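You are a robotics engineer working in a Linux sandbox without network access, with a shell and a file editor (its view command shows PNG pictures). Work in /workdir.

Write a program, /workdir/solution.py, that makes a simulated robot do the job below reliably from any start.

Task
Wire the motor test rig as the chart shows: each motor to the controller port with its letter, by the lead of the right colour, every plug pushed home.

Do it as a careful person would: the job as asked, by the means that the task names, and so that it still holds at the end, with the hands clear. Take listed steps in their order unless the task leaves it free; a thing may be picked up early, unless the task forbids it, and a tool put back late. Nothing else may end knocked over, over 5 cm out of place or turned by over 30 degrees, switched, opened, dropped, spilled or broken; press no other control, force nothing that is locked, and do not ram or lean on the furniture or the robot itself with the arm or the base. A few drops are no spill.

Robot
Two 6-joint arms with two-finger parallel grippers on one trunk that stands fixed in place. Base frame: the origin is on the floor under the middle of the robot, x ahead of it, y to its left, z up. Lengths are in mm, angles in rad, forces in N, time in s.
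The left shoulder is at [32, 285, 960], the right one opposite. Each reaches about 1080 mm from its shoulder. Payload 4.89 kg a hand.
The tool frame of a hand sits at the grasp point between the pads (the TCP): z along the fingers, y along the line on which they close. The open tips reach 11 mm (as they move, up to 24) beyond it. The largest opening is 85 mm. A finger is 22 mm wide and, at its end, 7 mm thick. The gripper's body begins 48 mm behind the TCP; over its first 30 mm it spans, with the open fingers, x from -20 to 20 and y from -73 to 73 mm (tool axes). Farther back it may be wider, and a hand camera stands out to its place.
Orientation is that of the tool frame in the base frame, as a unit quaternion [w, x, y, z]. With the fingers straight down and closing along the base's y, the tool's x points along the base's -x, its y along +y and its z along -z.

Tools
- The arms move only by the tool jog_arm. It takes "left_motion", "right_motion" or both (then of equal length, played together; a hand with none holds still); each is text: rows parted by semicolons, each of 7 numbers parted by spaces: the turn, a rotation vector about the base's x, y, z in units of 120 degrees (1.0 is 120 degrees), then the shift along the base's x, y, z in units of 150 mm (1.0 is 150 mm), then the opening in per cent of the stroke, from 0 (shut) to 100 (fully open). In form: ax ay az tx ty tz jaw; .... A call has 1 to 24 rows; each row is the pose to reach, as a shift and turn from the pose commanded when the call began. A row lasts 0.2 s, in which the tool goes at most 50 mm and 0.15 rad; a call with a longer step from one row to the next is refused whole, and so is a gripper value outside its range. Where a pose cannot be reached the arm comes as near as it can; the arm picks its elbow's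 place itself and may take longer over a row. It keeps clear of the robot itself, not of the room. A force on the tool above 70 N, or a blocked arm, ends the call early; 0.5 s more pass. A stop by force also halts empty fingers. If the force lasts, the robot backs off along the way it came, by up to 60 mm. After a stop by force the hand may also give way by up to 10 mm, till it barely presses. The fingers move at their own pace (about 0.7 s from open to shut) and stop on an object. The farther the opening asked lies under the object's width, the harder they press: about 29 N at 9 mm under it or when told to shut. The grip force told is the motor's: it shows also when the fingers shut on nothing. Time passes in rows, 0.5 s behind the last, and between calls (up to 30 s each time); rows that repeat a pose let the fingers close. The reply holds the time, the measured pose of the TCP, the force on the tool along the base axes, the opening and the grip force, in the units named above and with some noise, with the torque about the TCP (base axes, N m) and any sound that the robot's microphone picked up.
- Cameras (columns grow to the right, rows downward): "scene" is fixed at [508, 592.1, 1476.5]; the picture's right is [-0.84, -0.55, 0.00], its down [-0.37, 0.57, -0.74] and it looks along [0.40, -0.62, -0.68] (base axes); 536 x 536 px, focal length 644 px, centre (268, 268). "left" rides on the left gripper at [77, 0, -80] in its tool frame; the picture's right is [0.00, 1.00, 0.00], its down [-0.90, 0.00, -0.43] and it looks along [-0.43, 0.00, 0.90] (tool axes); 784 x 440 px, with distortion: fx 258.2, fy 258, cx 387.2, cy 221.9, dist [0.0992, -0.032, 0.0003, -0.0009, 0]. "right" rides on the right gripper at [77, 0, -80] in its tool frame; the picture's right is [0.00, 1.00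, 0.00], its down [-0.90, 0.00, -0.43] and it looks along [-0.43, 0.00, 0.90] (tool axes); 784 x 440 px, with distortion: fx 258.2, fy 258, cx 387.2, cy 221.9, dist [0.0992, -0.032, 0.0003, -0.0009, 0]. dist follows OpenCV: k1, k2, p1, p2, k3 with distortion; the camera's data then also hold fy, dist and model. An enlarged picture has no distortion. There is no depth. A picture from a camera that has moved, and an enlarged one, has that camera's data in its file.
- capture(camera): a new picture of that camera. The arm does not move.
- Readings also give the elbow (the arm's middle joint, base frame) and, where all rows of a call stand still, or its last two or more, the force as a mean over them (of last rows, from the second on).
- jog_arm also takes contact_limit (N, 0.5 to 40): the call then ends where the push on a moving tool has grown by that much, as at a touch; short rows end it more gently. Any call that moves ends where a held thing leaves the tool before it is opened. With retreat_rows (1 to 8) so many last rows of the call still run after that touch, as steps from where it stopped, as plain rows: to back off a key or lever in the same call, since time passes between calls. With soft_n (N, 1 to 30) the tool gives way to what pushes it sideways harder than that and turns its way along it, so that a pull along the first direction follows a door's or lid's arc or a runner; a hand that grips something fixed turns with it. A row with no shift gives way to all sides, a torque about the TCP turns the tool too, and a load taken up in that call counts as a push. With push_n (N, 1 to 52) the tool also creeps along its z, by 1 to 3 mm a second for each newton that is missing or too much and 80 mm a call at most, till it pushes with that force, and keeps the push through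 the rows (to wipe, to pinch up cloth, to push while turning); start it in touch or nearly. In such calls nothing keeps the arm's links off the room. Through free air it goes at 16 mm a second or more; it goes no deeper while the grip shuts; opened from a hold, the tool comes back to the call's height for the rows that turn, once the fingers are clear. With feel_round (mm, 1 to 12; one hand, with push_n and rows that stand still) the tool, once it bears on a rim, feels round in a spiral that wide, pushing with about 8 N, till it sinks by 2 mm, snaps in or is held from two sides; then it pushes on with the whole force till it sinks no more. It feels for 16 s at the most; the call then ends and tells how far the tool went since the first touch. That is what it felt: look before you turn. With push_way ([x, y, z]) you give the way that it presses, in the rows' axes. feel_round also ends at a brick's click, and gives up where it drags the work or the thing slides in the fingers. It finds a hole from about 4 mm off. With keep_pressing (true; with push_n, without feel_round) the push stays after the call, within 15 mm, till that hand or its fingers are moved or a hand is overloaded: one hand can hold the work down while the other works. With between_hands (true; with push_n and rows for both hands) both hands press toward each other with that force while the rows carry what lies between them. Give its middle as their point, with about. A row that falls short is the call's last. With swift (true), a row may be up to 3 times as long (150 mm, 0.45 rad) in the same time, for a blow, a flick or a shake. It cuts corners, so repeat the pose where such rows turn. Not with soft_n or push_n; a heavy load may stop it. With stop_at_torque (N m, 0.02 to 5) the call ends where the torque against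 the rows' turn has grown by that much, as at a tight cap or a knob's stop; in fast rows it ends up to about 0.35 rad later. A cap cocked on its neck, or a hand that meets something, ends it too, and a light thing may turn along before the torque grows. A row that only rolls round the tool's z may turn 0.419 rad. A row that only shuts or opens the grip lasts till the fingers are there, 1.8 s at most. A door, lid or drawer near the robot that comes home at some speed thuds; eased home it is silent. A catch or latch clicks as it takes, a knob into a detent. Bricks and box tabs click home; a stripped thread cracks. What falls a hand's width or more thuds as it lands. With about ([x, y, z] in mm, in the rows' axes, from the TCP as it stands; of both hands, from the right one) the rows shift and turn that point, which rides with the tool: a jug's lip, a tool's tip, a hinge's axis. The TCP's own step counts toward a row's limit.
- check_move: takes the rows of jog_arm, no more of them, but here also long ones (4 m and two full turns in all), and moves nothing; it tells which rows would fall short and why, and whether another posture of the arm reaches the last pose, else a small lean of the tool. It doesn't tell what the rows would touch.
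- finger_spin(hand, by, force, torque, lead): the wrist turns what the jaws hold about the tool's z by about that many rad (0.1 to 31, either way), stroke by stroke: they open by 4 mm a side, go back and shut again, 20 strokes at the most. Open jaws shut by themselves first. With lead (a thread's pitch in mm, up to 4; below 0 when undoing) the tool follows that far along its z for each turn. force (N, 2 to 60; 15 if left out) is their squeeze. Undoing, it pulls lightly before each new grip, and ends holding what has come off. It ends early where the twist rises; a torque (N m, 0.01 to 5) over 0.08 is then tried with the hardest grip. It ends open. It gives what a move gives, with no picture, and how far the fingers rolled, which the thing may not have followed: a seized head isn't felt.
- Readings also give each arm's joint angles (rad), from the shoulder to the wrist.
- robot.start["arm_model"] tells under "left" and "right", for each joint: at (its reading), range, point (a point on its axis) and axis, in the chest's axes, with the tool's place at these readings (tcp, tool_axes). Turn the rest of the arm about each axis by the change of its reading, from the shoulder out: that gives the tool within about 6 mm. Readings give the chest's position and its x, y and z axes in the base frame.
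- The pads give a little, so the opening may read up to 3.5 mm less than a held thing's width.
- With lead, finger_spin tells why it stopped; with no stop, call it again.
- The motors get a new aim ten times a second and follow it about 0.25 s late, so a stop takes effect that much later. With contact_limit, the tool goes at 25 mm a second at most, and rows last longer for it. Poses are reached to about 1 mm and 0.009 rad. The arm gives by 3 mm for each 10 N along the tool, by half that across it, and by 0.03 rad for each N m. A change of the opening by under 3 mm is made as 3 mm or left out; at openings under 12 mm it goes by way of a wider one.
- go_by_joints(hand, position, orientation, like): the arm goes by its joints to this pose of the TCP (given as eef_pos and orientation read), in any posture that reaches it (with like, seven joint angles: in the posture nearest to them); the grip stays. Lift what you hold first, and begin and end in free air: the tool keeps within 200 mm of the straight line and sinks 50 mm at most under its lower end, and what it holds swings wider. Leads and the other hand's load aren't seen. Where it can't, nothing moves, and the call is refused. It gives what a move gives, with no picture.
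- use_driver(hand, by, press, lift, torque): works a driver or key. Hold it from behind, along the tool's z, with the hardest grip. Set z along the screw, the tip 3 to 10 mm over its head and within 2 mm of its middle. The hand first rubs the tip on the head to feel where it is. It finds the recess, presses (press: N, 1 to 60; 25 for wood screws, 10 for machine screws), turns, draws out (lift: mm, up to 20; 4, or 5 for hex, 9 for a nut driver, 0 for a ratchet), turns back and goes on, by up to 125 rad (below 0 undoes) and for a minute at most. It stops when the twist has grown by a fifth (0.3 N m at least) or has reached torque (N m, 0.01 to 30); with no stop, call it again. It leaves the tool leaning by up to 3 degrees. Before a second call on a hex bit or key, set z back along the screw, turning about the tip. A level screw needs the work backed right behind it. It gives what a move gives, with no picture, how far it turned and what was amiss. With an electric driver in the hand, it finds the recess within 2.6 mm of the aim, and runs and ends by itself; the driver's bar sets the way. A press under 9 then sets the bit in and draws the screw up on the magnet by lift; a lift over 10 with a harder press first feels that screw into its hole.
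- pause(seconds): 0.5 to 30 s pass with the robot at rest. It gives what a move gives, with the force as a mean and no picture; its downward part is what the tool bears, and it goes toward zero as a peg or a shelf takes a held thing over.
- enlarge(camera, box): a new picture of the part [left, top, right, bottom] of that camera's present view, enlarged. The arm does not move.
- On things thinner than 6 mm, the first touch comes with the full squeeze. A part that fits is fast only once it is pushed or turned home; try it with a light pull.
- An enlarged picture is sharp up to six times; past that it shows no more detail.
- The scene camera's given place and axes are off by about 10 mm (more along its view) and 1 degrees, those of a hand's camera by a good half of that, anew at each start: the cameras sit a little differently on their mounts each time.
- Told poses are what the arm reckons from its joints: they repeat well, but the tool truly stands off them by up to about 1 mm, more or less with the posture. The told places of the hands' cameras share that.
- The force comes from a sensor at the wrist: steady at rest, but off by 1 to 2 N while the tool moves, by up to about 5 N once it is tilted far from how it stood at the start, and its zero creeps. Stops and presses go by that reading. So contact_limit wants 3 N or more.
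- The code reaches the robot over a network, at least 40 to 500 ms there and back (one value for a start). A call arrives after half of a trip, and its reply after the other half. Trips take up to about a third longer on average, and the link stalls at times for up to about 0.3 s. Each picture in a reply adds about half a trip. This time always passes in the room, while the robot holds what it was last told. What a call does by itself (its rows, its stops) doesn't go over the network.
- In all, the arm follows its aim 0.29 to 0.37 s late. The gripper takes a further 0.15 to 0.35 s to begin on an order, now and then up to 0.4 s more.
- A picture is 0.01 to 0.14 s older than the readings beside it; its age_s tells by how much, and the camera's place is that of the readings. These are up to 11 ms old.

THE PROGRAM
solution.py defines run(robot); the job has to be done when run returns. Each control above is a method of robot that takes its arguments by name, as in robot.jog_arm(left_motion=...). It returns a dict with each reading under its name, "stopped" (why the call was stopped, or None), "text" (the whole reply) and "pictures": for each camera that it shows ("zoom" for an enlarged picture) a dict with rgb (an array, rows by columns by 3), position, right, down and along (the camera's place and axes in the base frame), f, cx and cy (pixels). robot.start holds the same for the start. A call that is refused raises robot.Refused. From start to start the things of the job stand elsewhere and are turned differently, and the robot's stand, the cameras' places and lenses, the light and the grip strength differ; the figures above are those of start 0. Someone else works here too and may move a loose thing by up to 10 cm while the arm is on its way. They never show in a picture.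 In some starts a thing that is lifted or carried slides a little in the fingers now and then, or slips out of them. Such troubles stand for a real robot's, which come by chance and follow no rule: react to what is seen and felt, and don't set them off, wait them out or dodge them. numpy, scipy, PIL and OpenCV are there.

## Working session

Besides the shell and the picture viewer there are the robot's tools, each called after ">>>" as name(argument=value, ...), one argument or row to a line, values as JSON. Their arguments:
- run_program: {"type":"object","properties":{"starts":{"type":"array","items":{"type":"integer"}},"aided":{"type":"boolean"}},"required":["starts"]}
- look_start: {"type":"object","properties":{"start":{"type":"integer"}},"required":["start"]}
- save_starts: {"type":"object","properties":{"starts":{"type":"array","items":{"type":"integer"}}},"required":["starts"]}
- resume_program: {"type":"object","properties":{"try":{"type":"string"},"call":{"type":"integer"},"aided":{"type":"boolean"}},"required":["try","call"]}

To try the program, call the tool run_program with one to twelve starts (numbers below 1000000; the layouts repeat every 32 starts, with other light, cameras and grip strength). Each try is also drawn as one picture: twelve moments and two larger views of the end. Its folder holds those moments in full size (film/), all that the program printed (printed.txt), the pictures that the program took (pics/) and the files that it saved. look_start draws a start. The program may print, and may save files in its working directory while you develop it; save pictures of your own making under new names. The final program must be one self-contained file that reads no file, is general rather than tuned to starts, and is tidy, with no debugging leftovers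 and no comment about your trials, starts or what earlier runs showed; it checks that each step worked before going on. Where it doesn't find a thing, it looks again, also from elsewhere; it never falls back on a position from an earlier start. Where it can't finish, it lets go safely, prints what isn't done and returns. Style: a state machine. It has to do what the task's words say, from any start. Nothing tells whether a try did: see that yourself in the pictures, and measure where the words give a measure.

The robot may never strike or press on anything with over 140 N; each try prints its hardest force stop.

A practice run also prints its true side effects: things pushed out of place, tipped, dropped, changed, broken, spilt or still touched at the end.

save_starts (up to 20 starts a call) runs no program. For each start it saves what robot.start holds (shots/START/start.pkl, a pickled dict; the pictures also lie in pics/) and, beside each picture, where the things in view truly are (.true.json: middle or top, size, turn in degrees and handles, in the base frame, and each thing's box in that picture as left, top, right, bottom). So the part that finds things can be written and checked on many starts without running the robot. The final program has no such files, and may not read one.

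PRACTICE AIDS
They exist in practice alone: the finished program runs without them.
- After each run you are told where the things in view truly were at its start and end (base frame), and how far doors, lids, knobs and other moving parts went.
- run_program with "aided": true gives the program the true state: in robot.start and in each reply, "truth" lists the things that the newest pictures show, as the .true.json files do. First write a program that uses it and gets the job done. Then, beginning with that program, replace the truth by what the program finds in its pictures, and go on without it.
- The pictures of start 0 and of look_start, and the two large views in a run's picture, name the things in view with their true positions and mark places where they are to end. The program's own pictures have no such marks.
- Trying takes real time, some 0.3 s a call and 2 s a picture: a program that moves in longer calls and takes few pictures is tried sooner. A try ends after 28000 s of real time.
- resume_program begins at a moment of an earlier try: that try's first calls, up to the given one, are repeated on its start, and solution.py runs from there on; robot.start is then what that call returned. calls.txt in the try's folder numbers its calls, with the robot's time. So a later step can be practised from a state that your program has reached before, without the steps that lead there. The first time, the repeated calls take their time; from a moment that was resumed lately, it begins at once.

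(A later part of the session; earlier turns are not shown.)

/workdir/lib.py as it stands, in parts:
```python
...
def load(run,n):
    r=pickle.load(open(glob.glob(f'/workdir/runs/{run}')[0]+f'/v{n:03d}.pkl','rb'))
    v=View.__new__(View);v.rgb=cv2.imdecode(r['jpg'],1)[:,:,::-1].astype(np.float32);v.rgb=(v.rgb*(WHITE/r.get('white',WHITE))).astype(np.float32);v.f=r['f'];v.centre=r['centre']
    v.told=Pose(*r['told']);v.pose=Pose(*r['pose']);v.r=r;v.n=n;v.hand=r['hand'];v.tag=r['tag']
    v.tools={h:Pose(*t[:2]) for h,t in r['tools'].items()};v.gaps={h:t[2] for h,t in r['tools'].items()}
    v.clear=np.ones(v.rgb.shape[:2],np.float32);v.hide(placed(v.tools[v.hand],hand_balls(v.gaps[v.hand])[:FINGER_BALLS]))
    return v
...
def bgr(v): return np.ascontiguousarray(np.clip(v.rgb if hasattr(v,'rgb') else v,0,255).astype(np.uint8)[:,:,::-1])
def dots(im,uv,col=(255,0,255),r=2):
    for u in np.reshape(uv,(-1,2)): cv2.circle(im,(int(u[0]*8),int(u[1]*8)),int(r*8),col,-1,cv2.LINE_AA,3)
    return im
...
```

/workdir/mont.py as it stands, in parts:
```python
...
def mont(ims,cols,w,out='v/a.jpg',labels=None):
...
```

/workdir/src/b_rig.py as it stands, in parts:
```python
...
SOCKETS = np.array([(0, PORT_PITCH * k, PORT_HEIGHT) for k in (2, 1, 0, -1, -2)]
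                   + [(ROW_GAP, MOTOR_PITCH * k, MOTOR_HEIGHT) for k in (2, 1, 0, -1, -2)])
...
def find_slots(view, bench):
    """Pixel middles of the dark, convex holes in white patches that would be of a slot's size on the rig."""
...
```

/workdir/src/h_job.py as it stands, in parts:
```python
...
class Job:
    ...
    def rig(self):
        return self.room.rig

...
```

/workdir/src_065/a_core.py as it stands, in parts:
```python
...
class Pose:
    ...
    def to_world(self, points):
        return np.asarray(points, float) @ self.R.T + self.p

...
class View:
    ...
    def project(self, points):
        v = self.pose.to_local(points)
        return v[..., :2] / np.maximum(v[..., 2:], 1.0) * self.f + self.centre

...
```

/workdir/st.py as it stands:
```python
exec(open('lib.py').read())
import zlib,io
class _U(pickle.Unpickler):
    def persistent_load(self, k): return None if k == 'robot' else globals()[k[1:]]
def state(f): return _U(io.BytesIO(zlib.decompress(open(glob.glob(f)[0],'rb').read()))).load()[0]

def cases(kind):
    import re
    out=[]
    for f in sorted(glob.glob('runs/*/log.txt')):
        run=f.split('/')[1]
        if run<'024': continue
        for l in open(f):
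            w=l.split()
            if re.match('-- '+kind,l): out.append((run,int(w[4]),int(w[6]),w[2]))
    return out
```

>>> run_program(
  starts=[166,144,145,146,147,148,149,150,151,152,153,154],
)

```text
start 166: the program ran to its end; ended at 957 s after 460 calls; force stops 0; side effects: none; picture: runs/066_start166/film.png
truly, at the start (base frame, mm): red lead middle [786.0, -94.0, 752.0]; red plug middle [850.0, -26.0, 755.0], turned 44.0 degrees; red plug middle [863.0, -46.0, 755.0], turned 58.0 degrees; green lead middle [874.0, -116.0, 752.0]; green plug middle [963.0, -92.0, 755.0], turned -163.0 degrees; green plug middle [967.0, -126.0, 755.0], turned 6.0 degrees; blue lead middle [734.0, -206.0, 752.0]; blue plug middle [823.0, -206.0, 755.0], turned -99.0 degrees; blue plug middle [827.0, -231.0, 755.0], turned -5.0 degrees; yellow lead middle [859.0, -249.0, 752.0]; yellow plug middle [929.0, -184.0, 755.0], turned 33.0 degrees; yellow plug middle [944.0, -214.0, 755.0], turned 29.0 degrees; white lead middle [725.0, -308.0, 752.0]; white plug middle [817.0, -323.0, 755.0], turned -14.0 degrees; white plug middle [806.0, -355.0, 755.0], turned -12.0 degrees; motor test rig middle [811.0, 161.0, 783.0], turned -98.0 degrees
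truly, at the end (base frame, mm): red lead middle [782.0, 174.0, 881.0]; red plug middle [785.0, 237.0, 798.0], turned -98.0 degrees; red plug middle [835.0, 158.0, 822.0], turned -99.0 degrees; green lead middle [771.0, 117.0, 881.0]; green plug middle [780.0, 202.0, 798.0], turned -99.0 degrees; green plug middle [819.0, 45.0, 822.0], turned -100.0 degrees; blue lead middle [812.0, 214.0, 890.0]; blue plug middle [851.0, 271.0, 822.0], turned 82.0 degrees; blue plug middle [775.0, 167.0, 798.0], turned -98.0 degrees; yellow lead middle [778.0, 97.0, 891.0]; yellow plug middle [770.0, 131.0, 798.0], turned -98.0 degrees; yellow plug middle [827.0, 102.0, 822.0], turned -98.0 degrees; white lead middle [777.0, 164.0, 882.0]; white plug middle [765.0, 95.0, 798.0], turned -97.0 degrees; white plug middle [843.0, 214.0, 822.0], turned -97.0 degrees; motor test rig middle [811.0, 161.0, 783.0], turned -98.0 degrees
filled 10 todo [] real 1946

start 144: the program ran to its end; ended at 863 s after 457 calls; force stops 0; side effects: none; picture: runs/066_start144/film.png
truly, at the start (base frame, mm): red lead middle [636.0, -40.0, 752.0]; red plug middle [721.0, -3.0, 755.0], turned 10.0 degrees; red plug middle [729.0, -36.0, 755.0], turned -19.0 degrees; green lead middle [752.0, -42.0, 752.0]; green plug middle [835.0, 2.0, 755.0], turned 6.0 degrees; green plug middle [828.0, -31.0, 755.0], turned -45.0 degrees; blue lead middle [767.0, -108.0, 752.0]; blue plug middle [854.0, -73.0, 755.0], turned 7.0 degrees; blue plug middle [860.0, -107.0, 755.0], turned 18.0 degrees; yellow lead middle [854.0, -206.0, 752.0]; yellow plug middle [937.0, -164.0, 755.0], turned 21.0 degrees; yellow plug middle [947.0, -196.0, 755.0], turned 15.0 degrees; white lead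 middle [750.0, -295.0, 752.0]; white plug middle [838.0, -264.0, 755.0], turned 3.0 degrees; white plug middle [843.0, -297.0, 755.0], turned 16.0 degrees; motor test rig middle [737.0, 233.0, 783.0], turned -90.0 degrees
truly, at the end (base frame, mm): red lead middle [708.0, 245.0, 882.0]; red plug middle [762.0, 233.0, 823.0], turned 89.0 degrees; red plug middle [701.0, 305.0, 798.0], turned 90.0 degrees; green lead middle [705.0, 201.0, 875.0]; green plug middle [761.0, 119.0, 822.0], turned 88.0 degrees; green plug middle [702.0, 269.0, 798.0], turned 92.0 degrees; blue lead middle [731.0, 284.0, 890.0]; blue plug middle [762.0, 348.0, 822.0], turned 90.0 degrees; blue plug middle [701.0, 234.0, 799.0], turned -90.0 degrees; yellow lead middle [714.0, 161.0, 890.0]; yellow plug middle [701.0, 197.0, 798.0], turned -90.0 degrees; yellow plug middle [762.0, 176.0, 822.0], turned -90.0 degrees; white lead middle [707.0, 227.0, 887.0]; white plug middle [701.0, 161.0, 798.0], turned -89.0 degrees; white plug middle [762.0, 290.0, 822.0], turned -88.0 degrees; motor test rig middle [737.0, 233.0, 783.0], turned -90.0 degrees
filled 10 todo [] real 1990

start 145: the program ran to its end; ended at 918 s after 461 calls; force stops 0; side effects: none; picture: runs/066_start145/film.png
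truly, at the start (base frame, mm): red lead middle [613.0, -54.0, 752.0]; red plug middle [692.0, -5.0, 755.0], turned 17.0 degrees; red plug middle [705.0, -37.0, 755.0], turned 5.0 degrees; green lead middle [776.0, -63.0, 752.0]; green plug middle [868.0, -47.0, 755.0], turned -7.0 degrees; green plug middle [867.0, -81.0, 755.0], turned 6.0 degrees; blue lead middle [839.0, -216.0, 752.0]; blue plug middle [909.0, -155.0, 755.0], turned 27.0 degrees; blue plug middle [926.0, -184.0, 755.0], turned 36.0 degrees; yellow lead middle [656.0, -244.0, 752.0]; yellow plug middle [737.0, -198.0, 755.0], turned 18.0 degrees; yellow plug middle [748.0, -230.0, 755.0], turned 14.0 degrees; white lead middle [746.0, -272.0, 753.0]; white plug middle [842.0, -268.0, 755.0], turned 155.0 degrees; white plug middle [829.0, -300.0, 755.0], turned -42.0 degrees; motor test rig middle [719.0, 218.0, 783.0], turned -106.0 degrees
truly, at the end (base frame, mm): red lead middle [691.0, 242.0, 883.0]; red plug middle [705.0, 297.0, 798.0], turned -106.0 degrees; red plug middle [742.0, 211.0, 822.0], turned -108.0 degrees; green lead middle [678.0, 185.0, 884.0]; green plug middle [710.0, 102.0, 822.0], turned 72.0 degrees; green plug middle [694.0, 262.0, 798.0], turned 73.0 degrees; blue lead middle [707.0, 286.0, 886.0]; blue plug middle [685.0, 228.0, 798.0], turned -106.0 degrees; blue plug middle [774.0, 321.0, 822.0], turned -106.0 degrees; yellow lead middle [677.0, 170.0, 895.0]; yellow plug middle [674.0, 193.0, 798.0], turned -106.0 degrees; yellow plug middle [726.0, 156.0, 822.0], turned -106.0 degrees; white lead middle [684.0, 222.0, 884.0]; white plug middle [758.0, 266.0, 822.0], turned 74.0 degrees; white plug middle [665.0, 159.0, 798.0], turned 74.0 degrees; motor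 test rig middle [719.0, 218.0, 783.0], turned -106.0 degrees
truly, parts that move: laptop lid turns from 0 (shut) to 115 (open) degrees: -0 at the start, -0 to -0 on the way, -0 at the end
filled 10 todo [] real 1897

start 146: the program ran to its end; ended at 820 s after 454 calls; force stops 0; side effects: none; picture: runs/066_start146/film.png
truly, at the start (base frame, mm): red lead middle [712.0, 39.0, 752.0]; red plug middle [794.0, 82.0, 755.0], turned 16.0 degrees; red plug middle [804.0, 50.0, 755.0], turned 0.0 degrees; green lead middle [877.0, -35.0, 752.0]; green plug middle [966.0, -7.0, 755.0], turned 0.0 degrees; green plug middle [970.0, -40.0, 755.0], turned 13.0 degrees; blue lead middle [920.0, -142.0, 752.0]; blue plug middle [995.0, -112.0, 755.0], turned 65.0 degrees; blue plug middle [1015.0, -140.0, 755.0], turned 29.0 degrees; yellow lead middle [771.0, -168.0, 752.0]; yellow plug middle [864.0, -165.0, 755.0], turned 13.0 degrees; yellow plug middle [859.0, -198.0, 755.0], turned -9.0 degrees; white lead middle [840.0, -223.0, 752.0]; white plug middle [934.0, -220.0, 755.0], turned -11.0 degrees; white plug middle [928.0, -253.0, 755.0], turned -9.0 degrees; motor test rig middle [826.0, 279.0, 783.0], turned -100.0 degrees
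truly, at the end (base frame, mm): red lead middle [800.0, 301.0, 886.0]; red plug middle [850.0, 275.0, 822.0], turned 80.0 degrees; red plug middle [803.0, 355.0, 798.0], turned 81.0 degrees; green lead middle [786.0, 236.0, 880.0]; green plug middle [831.0, 162.0, 822.0], turned 79.0 degrees; green plug middle [797.0, 320.0, 798.0], turned 80.0 degrees; blue lead middle [830.0, 324.0, 879.0]; blue plug middle [869.0, 387.0, 822.0], turned 80.0 degrees; blue plug middle [790.0, 285.0, 798.0], turned -100.0 degrees; yellow lead middle [789.0, 217.0, 891.0]; yellow plug middle [785.0, 249.0, 798.0], turned -99.0 degrees; yellow plug middle [841.0, 218.0, 822.0], turned -100.0 degrees; white lead middle [792.0, 284.0, 883.0]; white plug middle [860.0, 331.0, 822.0], turned 82.0 degrees; white plug middle [779.0, 214.0, 798.0], turned 81.0 degrees; motor test rig middle [826.0, 279.0, 783.0], turned -100.0 degrees
filled 10 todo [] real 1757

start 147: the program ran to its end; ended at 842 s after 461 calls; force stops 0; side effects: none; picture: runs/066_start147/film.png
truly, at the start (base frame, mm): red lead middle [839.0, -3.0, 752.0]; red plug middle [920.0, 43.0, 755.0], turned 21.0 degrees; red plug middle [931.0, 11.0, 755.0], turned 34.0 degrees; green lead middle [769.0, -96.0, 752.0]; green plug middle [857.0, -66.0, 755.0], turned 6.0 degrees; green plug middle [862.0, -100.0, 755.0], turned -8.0 degrees; blue lead middle [971.0, -134.0, 752.0]; blue plug middle [1053.0, -90.0, 755.0], turned 14.0 degrees; blue plug middle [1063.0, -122.0, 755.0], turned 28.0 degrees; yellow lead middle [963.0, -198.0, 752.0]; yellow plug middle [1039.0, -173.0, 755.0], turned -123.0 degrees; yellow plug middle [1058.0, -202.0, 755.0], turned 4.0 degrees; white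 lead middle [826.0, -220.0, 752.0]; white plug middle [919.0, -218.0, 755.0], turned 51.0 degrees; white plug middle [914.0, -251.0, 755.0], turned 0.0 degrees; motor test rig middle [865.0, 257.0, 783.0], turned -97.0 degrees
truly, at the end (base frame, mm): red lead middle [838.0, 271.0, 885.0]; red plug middle [839.0, 332.0, 798.0], turned -97.0 degrees; red plug middle [889.0, 254.0, 822.0], turned -98.0 degrees; green lead middle [830.0, 218.0, 885.0]; green plug middle [875.0, 141.0, 822.0], turned 81.0 degrees; green plug middle [834.0, 296.0, 798.0], turned 82.0 degrees; blue lead middle [857.0, 311.0, 891.0]; blue plug middle [903.0, 367.0, 822.0], turned 83.0 degrees; blue plug middle [829.0, 261.0, 798.0], turned -96.0 degrees; yellow lead middle [864.0, 165.0, 844.0]; yellow plug middle [882.0, 197.0, 822.0], turned 83.0 degrees; yellow plug middle [825.0, 225.0, 798.0], turned -99.0 degrees; white lead middle [834.0, 261.0, 884.0]; white plug middle [896.0, 310.0, 822.0], turned 84.0 degrees; white plug middle [821.0, 190.0, 798.0], turned 84.0 degrees; motor test rig middle [865.0, 257.0, 783.0], turned -97.0 degrees
filled 10 todo [] real 1742

start 148: the program ran to its end; ended at 1016 s after 541 calls; force stops 0; side effects: none; picture: runs/066_start148/film.png
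truly, at the start (base frame, mm): red lead middle [784.0, 70.0, 752.0]; red plug middle [872.0, 39.0, 755.0], turned -32.0 degrees; red plug middle [855.0, 10.0, 755.0], turned -15.0 degrees; green lead middle [888.0, -19.0, 754.0]; green plug middle [941.0, 60.0, 755.0], turned 116.0 degrees; green plug middle [977.0, 19.0, 755.0], turned 128.0 degrees; blue lead middle [889.0, -60.0, 754.0]; blue plug middle [981.0, -59.0, 755.0], turned 172.0 degrees; blue plug middle [979.0, -76.0, 755.0], turned 25.0 degrees; yellow lead middle [987.0, -132.0, 752.0]; yellow plug middle [1073.0, -168.0, 755.0], turned -41.0 degrees; yellow plug middle [1055.0, -196.0, 755.0], turned -14.0 degrees; white lead middle [913.0, -238.0, 752.0]; white plug middle [1003.0, -210.0, 755.0], turned 0.0 degrees; white plug middle [1006.0, -244.0, 755.0], turned 13.0 degrees
truly, at the end (base frame, mm): red lead middle [842.0, 268.0, 883.0]; red plug middle [894.0, 266.0, 822.0], turned 98.0 degrees; red plug middle [823.0, 326.0, 798.0], turned 100.0 degrees; green lead middle [851.0, 215.0, 887.0]; green plug middle [913.0, 153.0, 822.0], turned 98.0 degrees; green plug middle [829.0, 291.0, 798.0], turned 99.0 degrees; blue lead middle [846.0, 311.0, 892.0]; blue plug middle [875.0, 378.0, 822.0], turned 100.0 degrees; blue plug middle [835.0, 256.0, 798.0], turned -80.0 degrees; yellow lead middle [852.0, 202.0, 895.0]; yellow plug middle [904.0, 209.0, 822.0], turned 99.0 degrees; yellow plug middle [841.0, 220.0, 798.0], turned 100.0 degrees; white lead middle [837.0, 257.0, 884.0]; white plug middle [885.0, 322.0, 822.0], turned 100.0 degrees; white plug middle [847.0, 185.0, 798.0], turned 101.0 degrees; motor test rig middle [870.0, 262.0, 783.0], turned -80.0 degrees
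truly, parts that move: laptop lid turns from 0 (shut) to 115 (open) degrees: -0 at the start, -0 to -0 on the way, -0 at the end
SB 403 blue take_first>take_hanging>sight_plug could not find the blue plug
SB 422 blue take_first>take_hanging>sight_plug could not find the blue plug
SB 441 blue take_first>take_hanging>sight_plug could not find the blue plug
filled 10 todo [] real 2143

start 149: the program ran to its end; ended at 1068 s after 544 calls; force stops 0; side effects: none; picture: runs/066_start149/film.png
truly, at the start (base frame, mm): red lead middle [858.0, 182.0, 752.0]; red plug middle [951.0, 185.0, 755.0], turned -7.0 degrees; red plug middle [946.0, 151.0, 755.0], turned 6.0 degrees; green lead middle [874.0, 114.0, 752.0]; green plug middle [967.0, 110.0, 755.0], turned -20.0 degrees; green plug middle [959.0, 77.0, 755.0], turned -7.0 degrees; blue lead middle [746.0, -28.0, 752.0]; blue plug middle [835.0, -1.0, 755.0], turned 6.0 degrees; blue plug middle [838.0, -35.0, 755.0], turned 9.0 degrees; yellow lead middle [957.0, -84.0, 752.0]; yellow plug middle [1040.0, -40.0, 755.0], turned 16.0 degrees; yellow plug middle [1049.0, -73.0, 755.0], turned 20.0 degrees; white lead middle [915.0, -176.0, 754.0]; white plug middle [989.0, -120.0, 755.0], turned 41.0 degrees; white plug middle [1005.0, -148.0, 755.0], turned -153.0 degrees; motor test rig middle [806.0, 359.0, 783.0], turned -77.0 degrees
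truly, at the end (base frame, mm): red lead middle [776.0, 370.0, 882.0]; red plug middle [828.0, 370.0, 822.0], turned 102.0 degrees; red plug middle [753.0, 426.0, 798.0], turned 103.0 degrees; green lead middle [789.0, 315.0, 886.0]; green plug middle [854.0, 259.0, 822.0], turned 102.0 degrees; green plug middle [761.0, 391.0, 798.0], turned 102.0 degrees; blue lead middle [784.0, 411.0, 890.0]; blue plug middle [802.0, 481.0, 822.0], turned 103.0 degrees; blue plug middle [770.0, 356.0, 798.0], turned -76.0 degrees; yellow lead middle [798.0, 291.0, 890.0]; yellow plug middle [841.0, 315.0, 822.0], turned 102.0 degrees; yellow plug middle [778.0, 321.0, 798.0], turned 104.0 degrees; white lead middle [778.0, 353.0, 888.0]; white plug middle [815.0, 425.0, 822.0], turned 103.0 degrees; white plug middle [786.0, 286.0, 798.0], turned 103.0 degrees; motor test rig middle [805.0, 364.0, 783.0], turned -77.0 degrees
truly, parts that move: laptop lid turns from 0 (shut) to 115 (open) degrees: -0 at the start, -0 to -0 on the way, -0 at the end
filled 10 todo [] real 2107

start 150: the program ran to its end; ended at 1008 s after 468 calls; force stops 0; side effects: none; picture: runs/066_start150/film.png
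truly, at the start (base frame, mm): red lead middle [761.0, 46.0, 752.0]; red plug middle [833.0, 105.0, 755.0], turned 30.0 degrees; red plug middle [849.0, 75.0, 755.0], turned 43.0 degrees; green lead middle [867.0, -11.0, 752.0]; green plug middle [937.0, 51.0, 755.0], turned 23.0 degrees; green plug middle [955.0, 22.0, 755.0], turned 43.0 degrees; blue lead middle [885.0, -80.0, 753.0]; blue plug middle [965.0, -69.0, 755.0], turned 140.0 degrees; blue plug middle [977.0, -101.0, 755.0], turned 9.0 degrees; yellow lead middle [802.0, -108.0, 752.0]; yellow plug middle [895.0, -97.0, 755.0], turned 35.0 degrees; yellow plug middle [892.0, -131.0, 755.0], turned -2.0 degrees; white lead middle [814.0, -200.0, 752.0]; white plug middle [903.0, -171.0, 755.0], turned 1.0 degrees; white plug middle [907.0, -205.0, 755.0], turned 14.0 degrees; motor test rig middle [807.0, 320.0, 783.0], turned -89.0 degrees
truly, at the end (base frame, mm): red lead middle [784.0, 332.0, 842.0]; red plug middle [769.0, 391.0, 798.0], turned -88.0 degrees; red plug middle [830.0, 320.0, 822.0], turned -90.0 degrees; green lead middle [776.0, 257.0, 856.0]; green plug middle [770.0, 354.0, 798.0], turned -89.0 degrees; green plug middle [833.0, 206.0, 822.0], turned -91.0 degrees; blue lead middle [836.0, 354.0, 854.0]; blue plug middle [770.0, 319.0, 798.0], turned 92.0 degrees; blue plug middle [828.0, 434.0, 822.0], turned 91.0 degrees; yellow lead middle [813.0, 225.0, 848.0]; yellow plug middle [832.0, 263.0, 822.0], turned 93.0 degrees; yellow plug middle [771.0, 282.0, 798.0], turned -90.0 degrees; white lead middle [773.0, 339.0, 849.0]; white plug middle [829.0, 377.0, 822.0], turned 92.0 degrees; white plug middle [772.0, 247.0, 798.0], turned 90.0 degrees; motor test rig middle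 [806.0, 319.0, 783.0], turned -89.0 degrees
filled 10 todo [] real 2296

start 151: the program ran to its end; ended at 864 s after 465 calls; force stops 0; side effects: none; picture: runs/066_start151/film.png
truly, at the start (base frame, mm): red lead middle [860.0, 159.0, 753.0]; red plug middle [950.0, 178.0, 755.0], turned -43.0 degrees; red plug middle [951.0, 142.0, 755.0], turned -180.0 degrees; green lead middle [873.0, 119.0, 753.0]; green plug middle [965.0, 89.0, 755.0], turned -115.0 degrees; green plug middle [932.0, 47.0, 755.0], turned -100.0 degrees; blue lead middle [883.0, -30.0, 752.0]; blue plug middle [971.0, -20.0, 755.0], turned 9.0 degrees; blue plug middle [975.0, -54.0, 755.0], turned 4.0 degrees; yellow lead middle [737.0, -53.0, 752.0]; yellow plug middle [830.0, -49.0, 755.0], turned 26.0 degrees; yellow plug middle [825.0, -82.0, 755.0], turned -29.0 degrees; white lead middle [841.0, -112.0, 752.0]; white plug middle [936.0, -114.0, 755.0], turned -18.0 degrees; white plug middle [926.0, -146.0, 755.0], turned -18.0 degrees; motor test rig middle [839.0, 376.0, 783.0], turned -86.0 degrees
truly, at the end (base frame, mm): red lead middle [807.0, 385.0, 879.0]; red plug middle [864.0, 378.0, 822.0], turned 93.0 degrees; red plug middle [798.0, 445.0, 798.0], turned 94.0 degrees; green lead middle [828.0, 323.0, 859.0]; green plug middle [873.0, 265.0, 822.0], turned 93.0 degrees; green plug middle [801.0, 410.0, 798.0], turned 95.0 degrees; blue lead middle [830.0, 424.0, 887.0]; blue plug middle [855.0, 492.0, 822.0], turned 96.0 degrees; blue plug middle [803.0, 374.0, 798.0], turned -84.0 degrees; yellow lead middle [848.0, 283.0, 855.0]; yellow plug middle [868.0, 321.0, 822.0], turned 96.0 degrees; yellow plug middle [807.0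, 338.0, 798.0], turned -87.0 degrees; white lead middle [813.0, 366.0, 889.0]; white plug middle [809.0, 302.0, 798.0], turned -85.0 degrees; white plug middle [859.0, 435.0, 822.0], turned -84.0 degrees; motor test rig middle [839.0, 376.0, 783.0], turned -86.0 degrees
filled 9 todo [] real 1784

start 152: the program ran to its end; ended at 1031 s after 478 calls; force stops 0; side effects: none; picture: runs/066_start152/film.png
truly, at the start (base frame, mm): red lead middle [602.0, 107.0, 752.0]; red plug middle [695.0, 109.0, 755.0], turned 16.0 degrees; red plug middle [690.0, 75.0, 755.0], turned -23.0 degrees; green lead middle [681.0, -35.0, 757.0]; green plug middle [758.0, 16.0, 755.0], turned 96.0 degrees; green plug middle [769.0, -16.0, 755.0], turned -165.0 degrees; blue lead middle [638.0, 1.0, 752.0]; blue plug middle [724.0, -34.0, 755.0], turned 104.0 degrees; blue plug middle [706.0, -62.0, 755.0], turned -27.0 degrees; yellow lead middle [828.0, -144.0, 752.0]; yellow plug middle [909.0, -100.0, 755.0], turned 25.0 degrees; yellow plug middle [923.0, -131.0, 755.0], turned 24.0 degrees; white lead middle [751.0, -200.0, 752.0]; white plug middle [841.0, -174.0, 755.0], turned 2.0 degrees; white plug middle [844.0, -207.0, 755.0], turned 14.0 degrees; motor test rig middle [721.0, 301.0, 783.0], turned -96.0 degrees
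truly, at the end (base frame, mm): red lead middle [703.0, 298.0, 854.0]; red plug middle [745.0, 298.0, 822.0], turned 83.0 degrees; red plug middle [693.0, 377.0, 798.0], turned -99.0 degrees; green lead middle [680.0, 237.0, 863.0]; green plug middle [732.0, 185.0, 822.0], turned 82.0 degrees; green plug middle [690.0, 341.0, 798.0], turned 84.0 degrees; blue lead middle [688.0, 368.0, 883.0]; blue plug middle [758.0, 412.0, 822.0], turned 84.0 degrees; blue plug middle [685.0, 305.0, 798.0], turned 84.0 degrees; yellow lead middle [708.0, 303.0, 863.0]; yellow plug middle [681.0, 269.0, 798.0], turned -98.0 degrees; yellow plug middle [739.0, 242.0, 822.0], turned -98.0 degrees; white lead middle [691.0, 320.0, 868.0]; white plug middle [677.0, 234.0, 798.0], turned -97.0 degrees; white plug middle [752.0, 355.0, 822.0], turned -96.0 degrees; motor test rig middle [721.0, 301.0, 783.0], turned -96.0 degrees
truly, parts that move: laptop lid turns from 0 (shut) to 115 (open) degrees: -0 at the start, -0 to -0 on the way, -0 at the end
filled 10 todo [] real 2441

start 153: the program ran to its end; ended at 906 s after 478 calls; force stops 0; side effects: none; picture: runs/066_start153/film.png
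truly, at the start (base frame, mm): red lead middle [854.0, 98.0, 752.0]; red plug middle [947.0, 99.0, 755.0], turned -8.0 degrees; red plug middle [941.0, 66.0, 755.0], turned 5.0 degrees; green lead middle [729.0, -33.0, 752.0]; green plug middle [796.0, 32.0, 755.0], turned 24.0 degrees; green plug middle [815.0, 3.0, 755.0], turned 41.0 degrees; blue lead middle [797.0, -78.0, 752.0]; blue plug middle [876.0, -34.0, 755.0], turned 30.0 degrees; blue plug middle [890.0, -65.0, 755.0], turned 19.0 degrees; yellow lead middle [726.0, -129.0, 754.0]; yellow plug middle [816.0, -103.0, 755.0], turned -46.0 degrees; yellow plug middle [816.0, -120.0, 755.0], turned -164.0 degrees; white lead middle [782.0, -170.0, 752.0]; white plug middle [875.0, -164.0, 755.0], turned -136.0 degrees; white plug middle [873.0, -197.0, 755.0], turned -5.0 degrees
truly, at the end (base frame, mm): red lead middle [789.0, 334.0, 884.0]; red plug middle [848.0, 316.0, 822.0], turned 90.0 degrees; red plug middle [786.0, 385.0, 798.0], turned 91.0 degrees; green lead middle [796.0, 266.0, 882.0]; green plug middle [851.0, 202.0, 822.0], turned 90.0 degrees; green plug middle [786.0, 349.0, 798.0], turned 91.0 degrees; blue lead middle [792.0, 381.0, 886.0]; blue plug middle [844.0, 430.0, 822.0], turned 92.0 degrees; blue plug middle [787.0, 314.0, 798.0], turned 92.0 degrees; yellow lead middle [802.0, 238.0, 887.0]; yellow plug middle [789.0, 278.0, 798.0], turned -88.0 degrees; yellow plug middle [850.0, 259.0, 822.0], turned -88.0 degrees; white lead middle [792.0, 313.0, 887.0]; white plug middle [846.0, 372.0, 822.0], turned 93.0 degrees; white plug middle [790.0, 242.0, 798.0], turned 93.0 degrees; motor test rig middle [823.0, 315.0, 783.0], turned -88.0 degrees
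filled 10 todo [] real 1956

start 154: the program ran to its end; ended at 792 s after 437 calls; force stops 0; side effects: none; picture: runs/066_start154/film.png
truly, at the start (base frame, mm): red lead middle [779.0, 64.0, 752.0]; red plug middle [862.0, 106.0, 755.0], turned 18.0 degrees; red plug middle [872.0, 74.0, 755.0], turned 31.0 degrees; green lead middle [850.0, -3.0, 752.0]; green plug middle [928.0, 48.0, 755.0], turned 16.0 degrees; green plug middle [941.0, 17.0, 755.0], turned 29.0 degrees; blue lead middle [913.0, -127.0, 756.0]; blue plug middle [985.0, -70.0, 755.0], turned -151.0 degrees; blue plug middle [1001.0, -101.0, 755.0], turned -152.0 degrees; yellow lead middle [827.0, -96.0, 752.0]; yellow plug middle [920.0, -97.0, 755.0], turned -150.0 degrees; yellow plug middle [913.0, -130.0, 755.0], turned -8.0 degrees; white lead middle [913.0, -204.0, 753.0]; white plug middle [1000.0, -169.0, 755.0], turned -67.0 degrees; white plug middle [1007.0, -202.0, 755.0], turned -100.0 degrees; motor test rig middle [811.0, 296.0, 783.0], turned -86.0 degrees
truly, at the end (base frame, mm): red lead middle [776.0, 319.0, 888.0]; red plug middle [835.0, 298.0, 822.0], turned 93.0 degrees; red plug middle [770.0, 365.0, 798.0], turned 95.0 degrees; green lead middle [801.0, 244.0, 857.0]; green plug middle [844.0, 185.0, 822.0], turned 92.0 degrees; green plug middle [773.0, 330.0, 798.0], turned 95.0 degrees; blue lead middle [775.0, 362.0, 885.0]; blue plug middle [827.0, 412.0, 822.0], turned 95.0 degrees; blue plug middle [775.0, 294.0, 798.0], turned 96.0 degrees; yellow lead middle [790.0, 232.0, 893.0]; yellow plug middle [840.0, 241.0, 822.0], turned 94.0 degrees; yellow plug middle [777.0, 258.0, 799.0], turned 94.0 degrees; white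 lead middle [771.0, 295.0, 879.0]; white plug middle [780.0, 222.0, 798.0], turned -86.0 degrees; white plug middle [831.0, 355.0, 822.0], turned -85.0 degrees; motor test rig middle [811.0, 296.0, 783.0], turned -86.0 degrees
filled 10 todo [] real 1663
```

```bash
cd /workdir; tail -5 runs/066_start151/log.txt; grep -n -A40 "find_lead blue" runs/066_start148/log.txt | cut -c1-170 | head -60; cat > t74.py <<'E'
exec(open('st.py').read())
j=state('runs/066_start151/state_*inspect*')
N=len(glob.glob('runs/066_start151/v???.pkl'))
ims=[]
for n in (N-2,N-1,N):
    v=load('066_start151',n);s=find_slots(v,750)
    ims.append(dots(dots(bgr(v),s),v.project(j.rig.to_world(SOCKETS)),(0,255,255),1.2))
mont(ims,2,784)
E
python3 t74.py
```

```text
-- choose_lead blue call 458 pic 99 t 850.8
-- inspect blue call 458 pic 99 t 850.8
look over [0 1 4 5 8 9] set() [0.38 0.84 0.  ]
look over [0 1 2 3 4 5 7 8 9] set() [ 0.9  -0.15  0.  ]
look over [0 1 2 3 4 5 8 9] {np.int64(6)} [0.51 0.45 0.  ]
161:-- find_lead blue call 379 pic 86 t 679.9
162-lead 233 True []
163--- pick_cord blue call 381 pic 87 t 683.2
164-touch 1.6587530888696165 lean 29.99999999999999 [ -20.15 -245.79    2.  ]
165--- lift_lead blue call 388 pic 88 t 694.9
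166--- unhook blue call 389 pic 88 t 698.4
167--- take_first blue call 389 pic 88 t 698.4
168-plug fit 0.0 None
169-plug fit 0.0 None
170-plug fit 0.0 None
171-plug fit 0.0 None
172-plug fit 0.0 None
173-plug fit 0.0 None
174-plug fit 0.0 None
175-SETBACK blue ['take_first', 'take_hanging', 'sight_plug'] Setback('could not find the blue plug')
176--- recover blue call 404 pic 93 t 721.1
177--- lift_lead blue call 407 pic 93 t 744.1
178--- unhook blue call 408 pic 93 t 745.0
179--- take_first blue call 408 pic 93 t 745.0
180-plug fit 0.0 None
181-plug fit 0.0 None
182-plug fit 0.0 None
183-plug fit 0.0 None
184-plug fit 0.0 None
185-plug fit 0.0 None
186-plug fit 0.0 None
187-SETBACK blue ['take_first', 'take_hanging', 'sight_plug'] Setback('could not find the blue plug')
188--- recover blue call 423 pic 98 t 768.0
189--- lift_lead blue call 426 pic 98 t 790.8
190--- unhook blue call 427 pic 98 t 792.0
191--- take_first blue call 427 pic 98 t 792.0
192-plug fit 0.0 None
193-plug fit 0.0 None
194-plug fit 0.0 None
195-plug fit 0.0 None
196-plug fit 0.0 None
197-plug fit 0.0 None
198-plug fit 0.0 None
199-SETBACK blue ['take_first', 'take_hanging', 'sight_plug'] Setback('could not find the blue plug')
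200--- recover blue call 442 pic 103 t 815.0
201-lay [ -85.59 -193.63  286.25] [   8.89 -430.48   31.25] 42.435482
--
205:-- find_lead blue call 456 pic 104 t 863.8
206-lead 229 False []
207--- pick_cord blue call 458 pic 105 t 866.8
208-touch 1.6835551585608073 lean 0.0 [ -18.47 -407.27    2.  ]
209--- lift_lead blue call 465 pic 106 t 877.4
210--- unhook blue call 466 pic 106 t 881.0
211--- take_first blue call 466 pic 106 t 881.0
212-plug fit 1.5244287362226494 (array([0.73, 0.87]), array([-0.21,  0.05,  0.15,  0.07]))
213-plug p=[ -5.92 -31.59 -13.79] tilt=13.6 nose=[ 0.01 -0.24 -0.97] wide_az=-99.1
214-close fit [0.7  0.87 0.84] [-0.24  0.19  0.17] [ 0.14  0.46 -0.71]
215-gap 14.8
216--- let_hang blue call 478 pic 109 t 900.3
217--- pinch_second blue call 482 pic 109 t 909.1
218-plug fit 1.5880951892766577 (array([0.86, 0.8 ]), array([-0.03,  0.35, -0.32, -0.28]))
219-plug p=[-11.03 -26.07   0.84] tilt=4.5 nose=[-0.03  0.07 -1.  ] wide_az=-90.0
220-close fit [0.85 0.8  0.66] [ 0.1  -0.05 -0.3 ] [ 0.09 -0.09  0.1 ]
221-gap 14.8
222--- plug_motor blue call 494 pic 112 t 931.7
```

View /workdir/v/a.jpg

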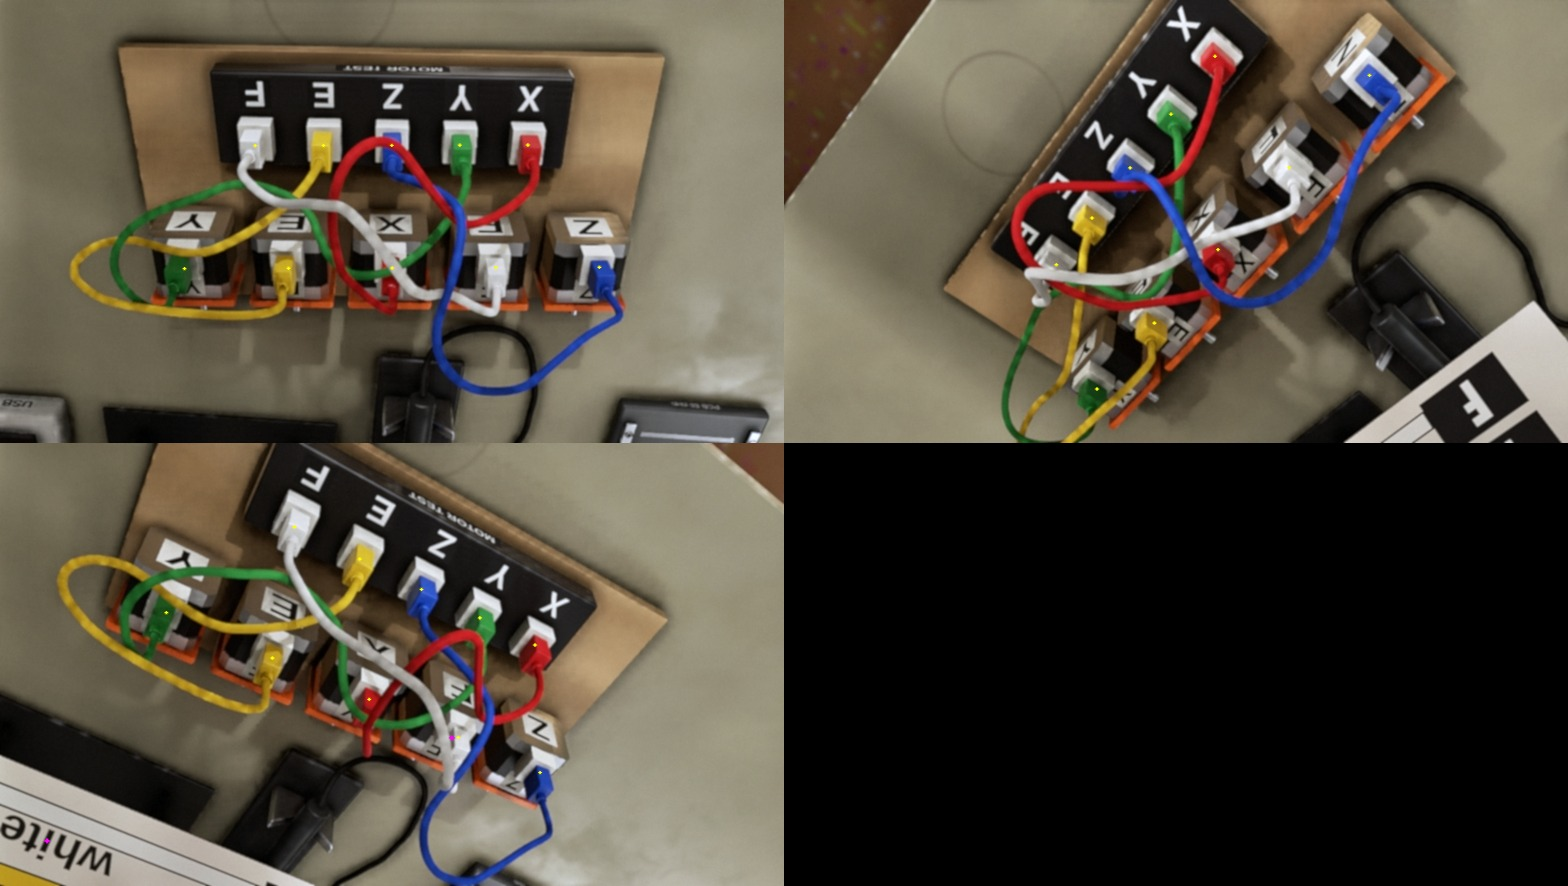

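```bash
cd /workdir; python3 - <<'E'
exec(open('lib.py').read())
ims=[bgr(load('066_start148',n)) for n in (86,87,88,89,90,91)]+[cv2.imread(f) for f in sorted(glob.glob('runs/066_start148/peek*fail*'))[:2]]
mont(ims,3,600)
E
```

```text
(no output)
```

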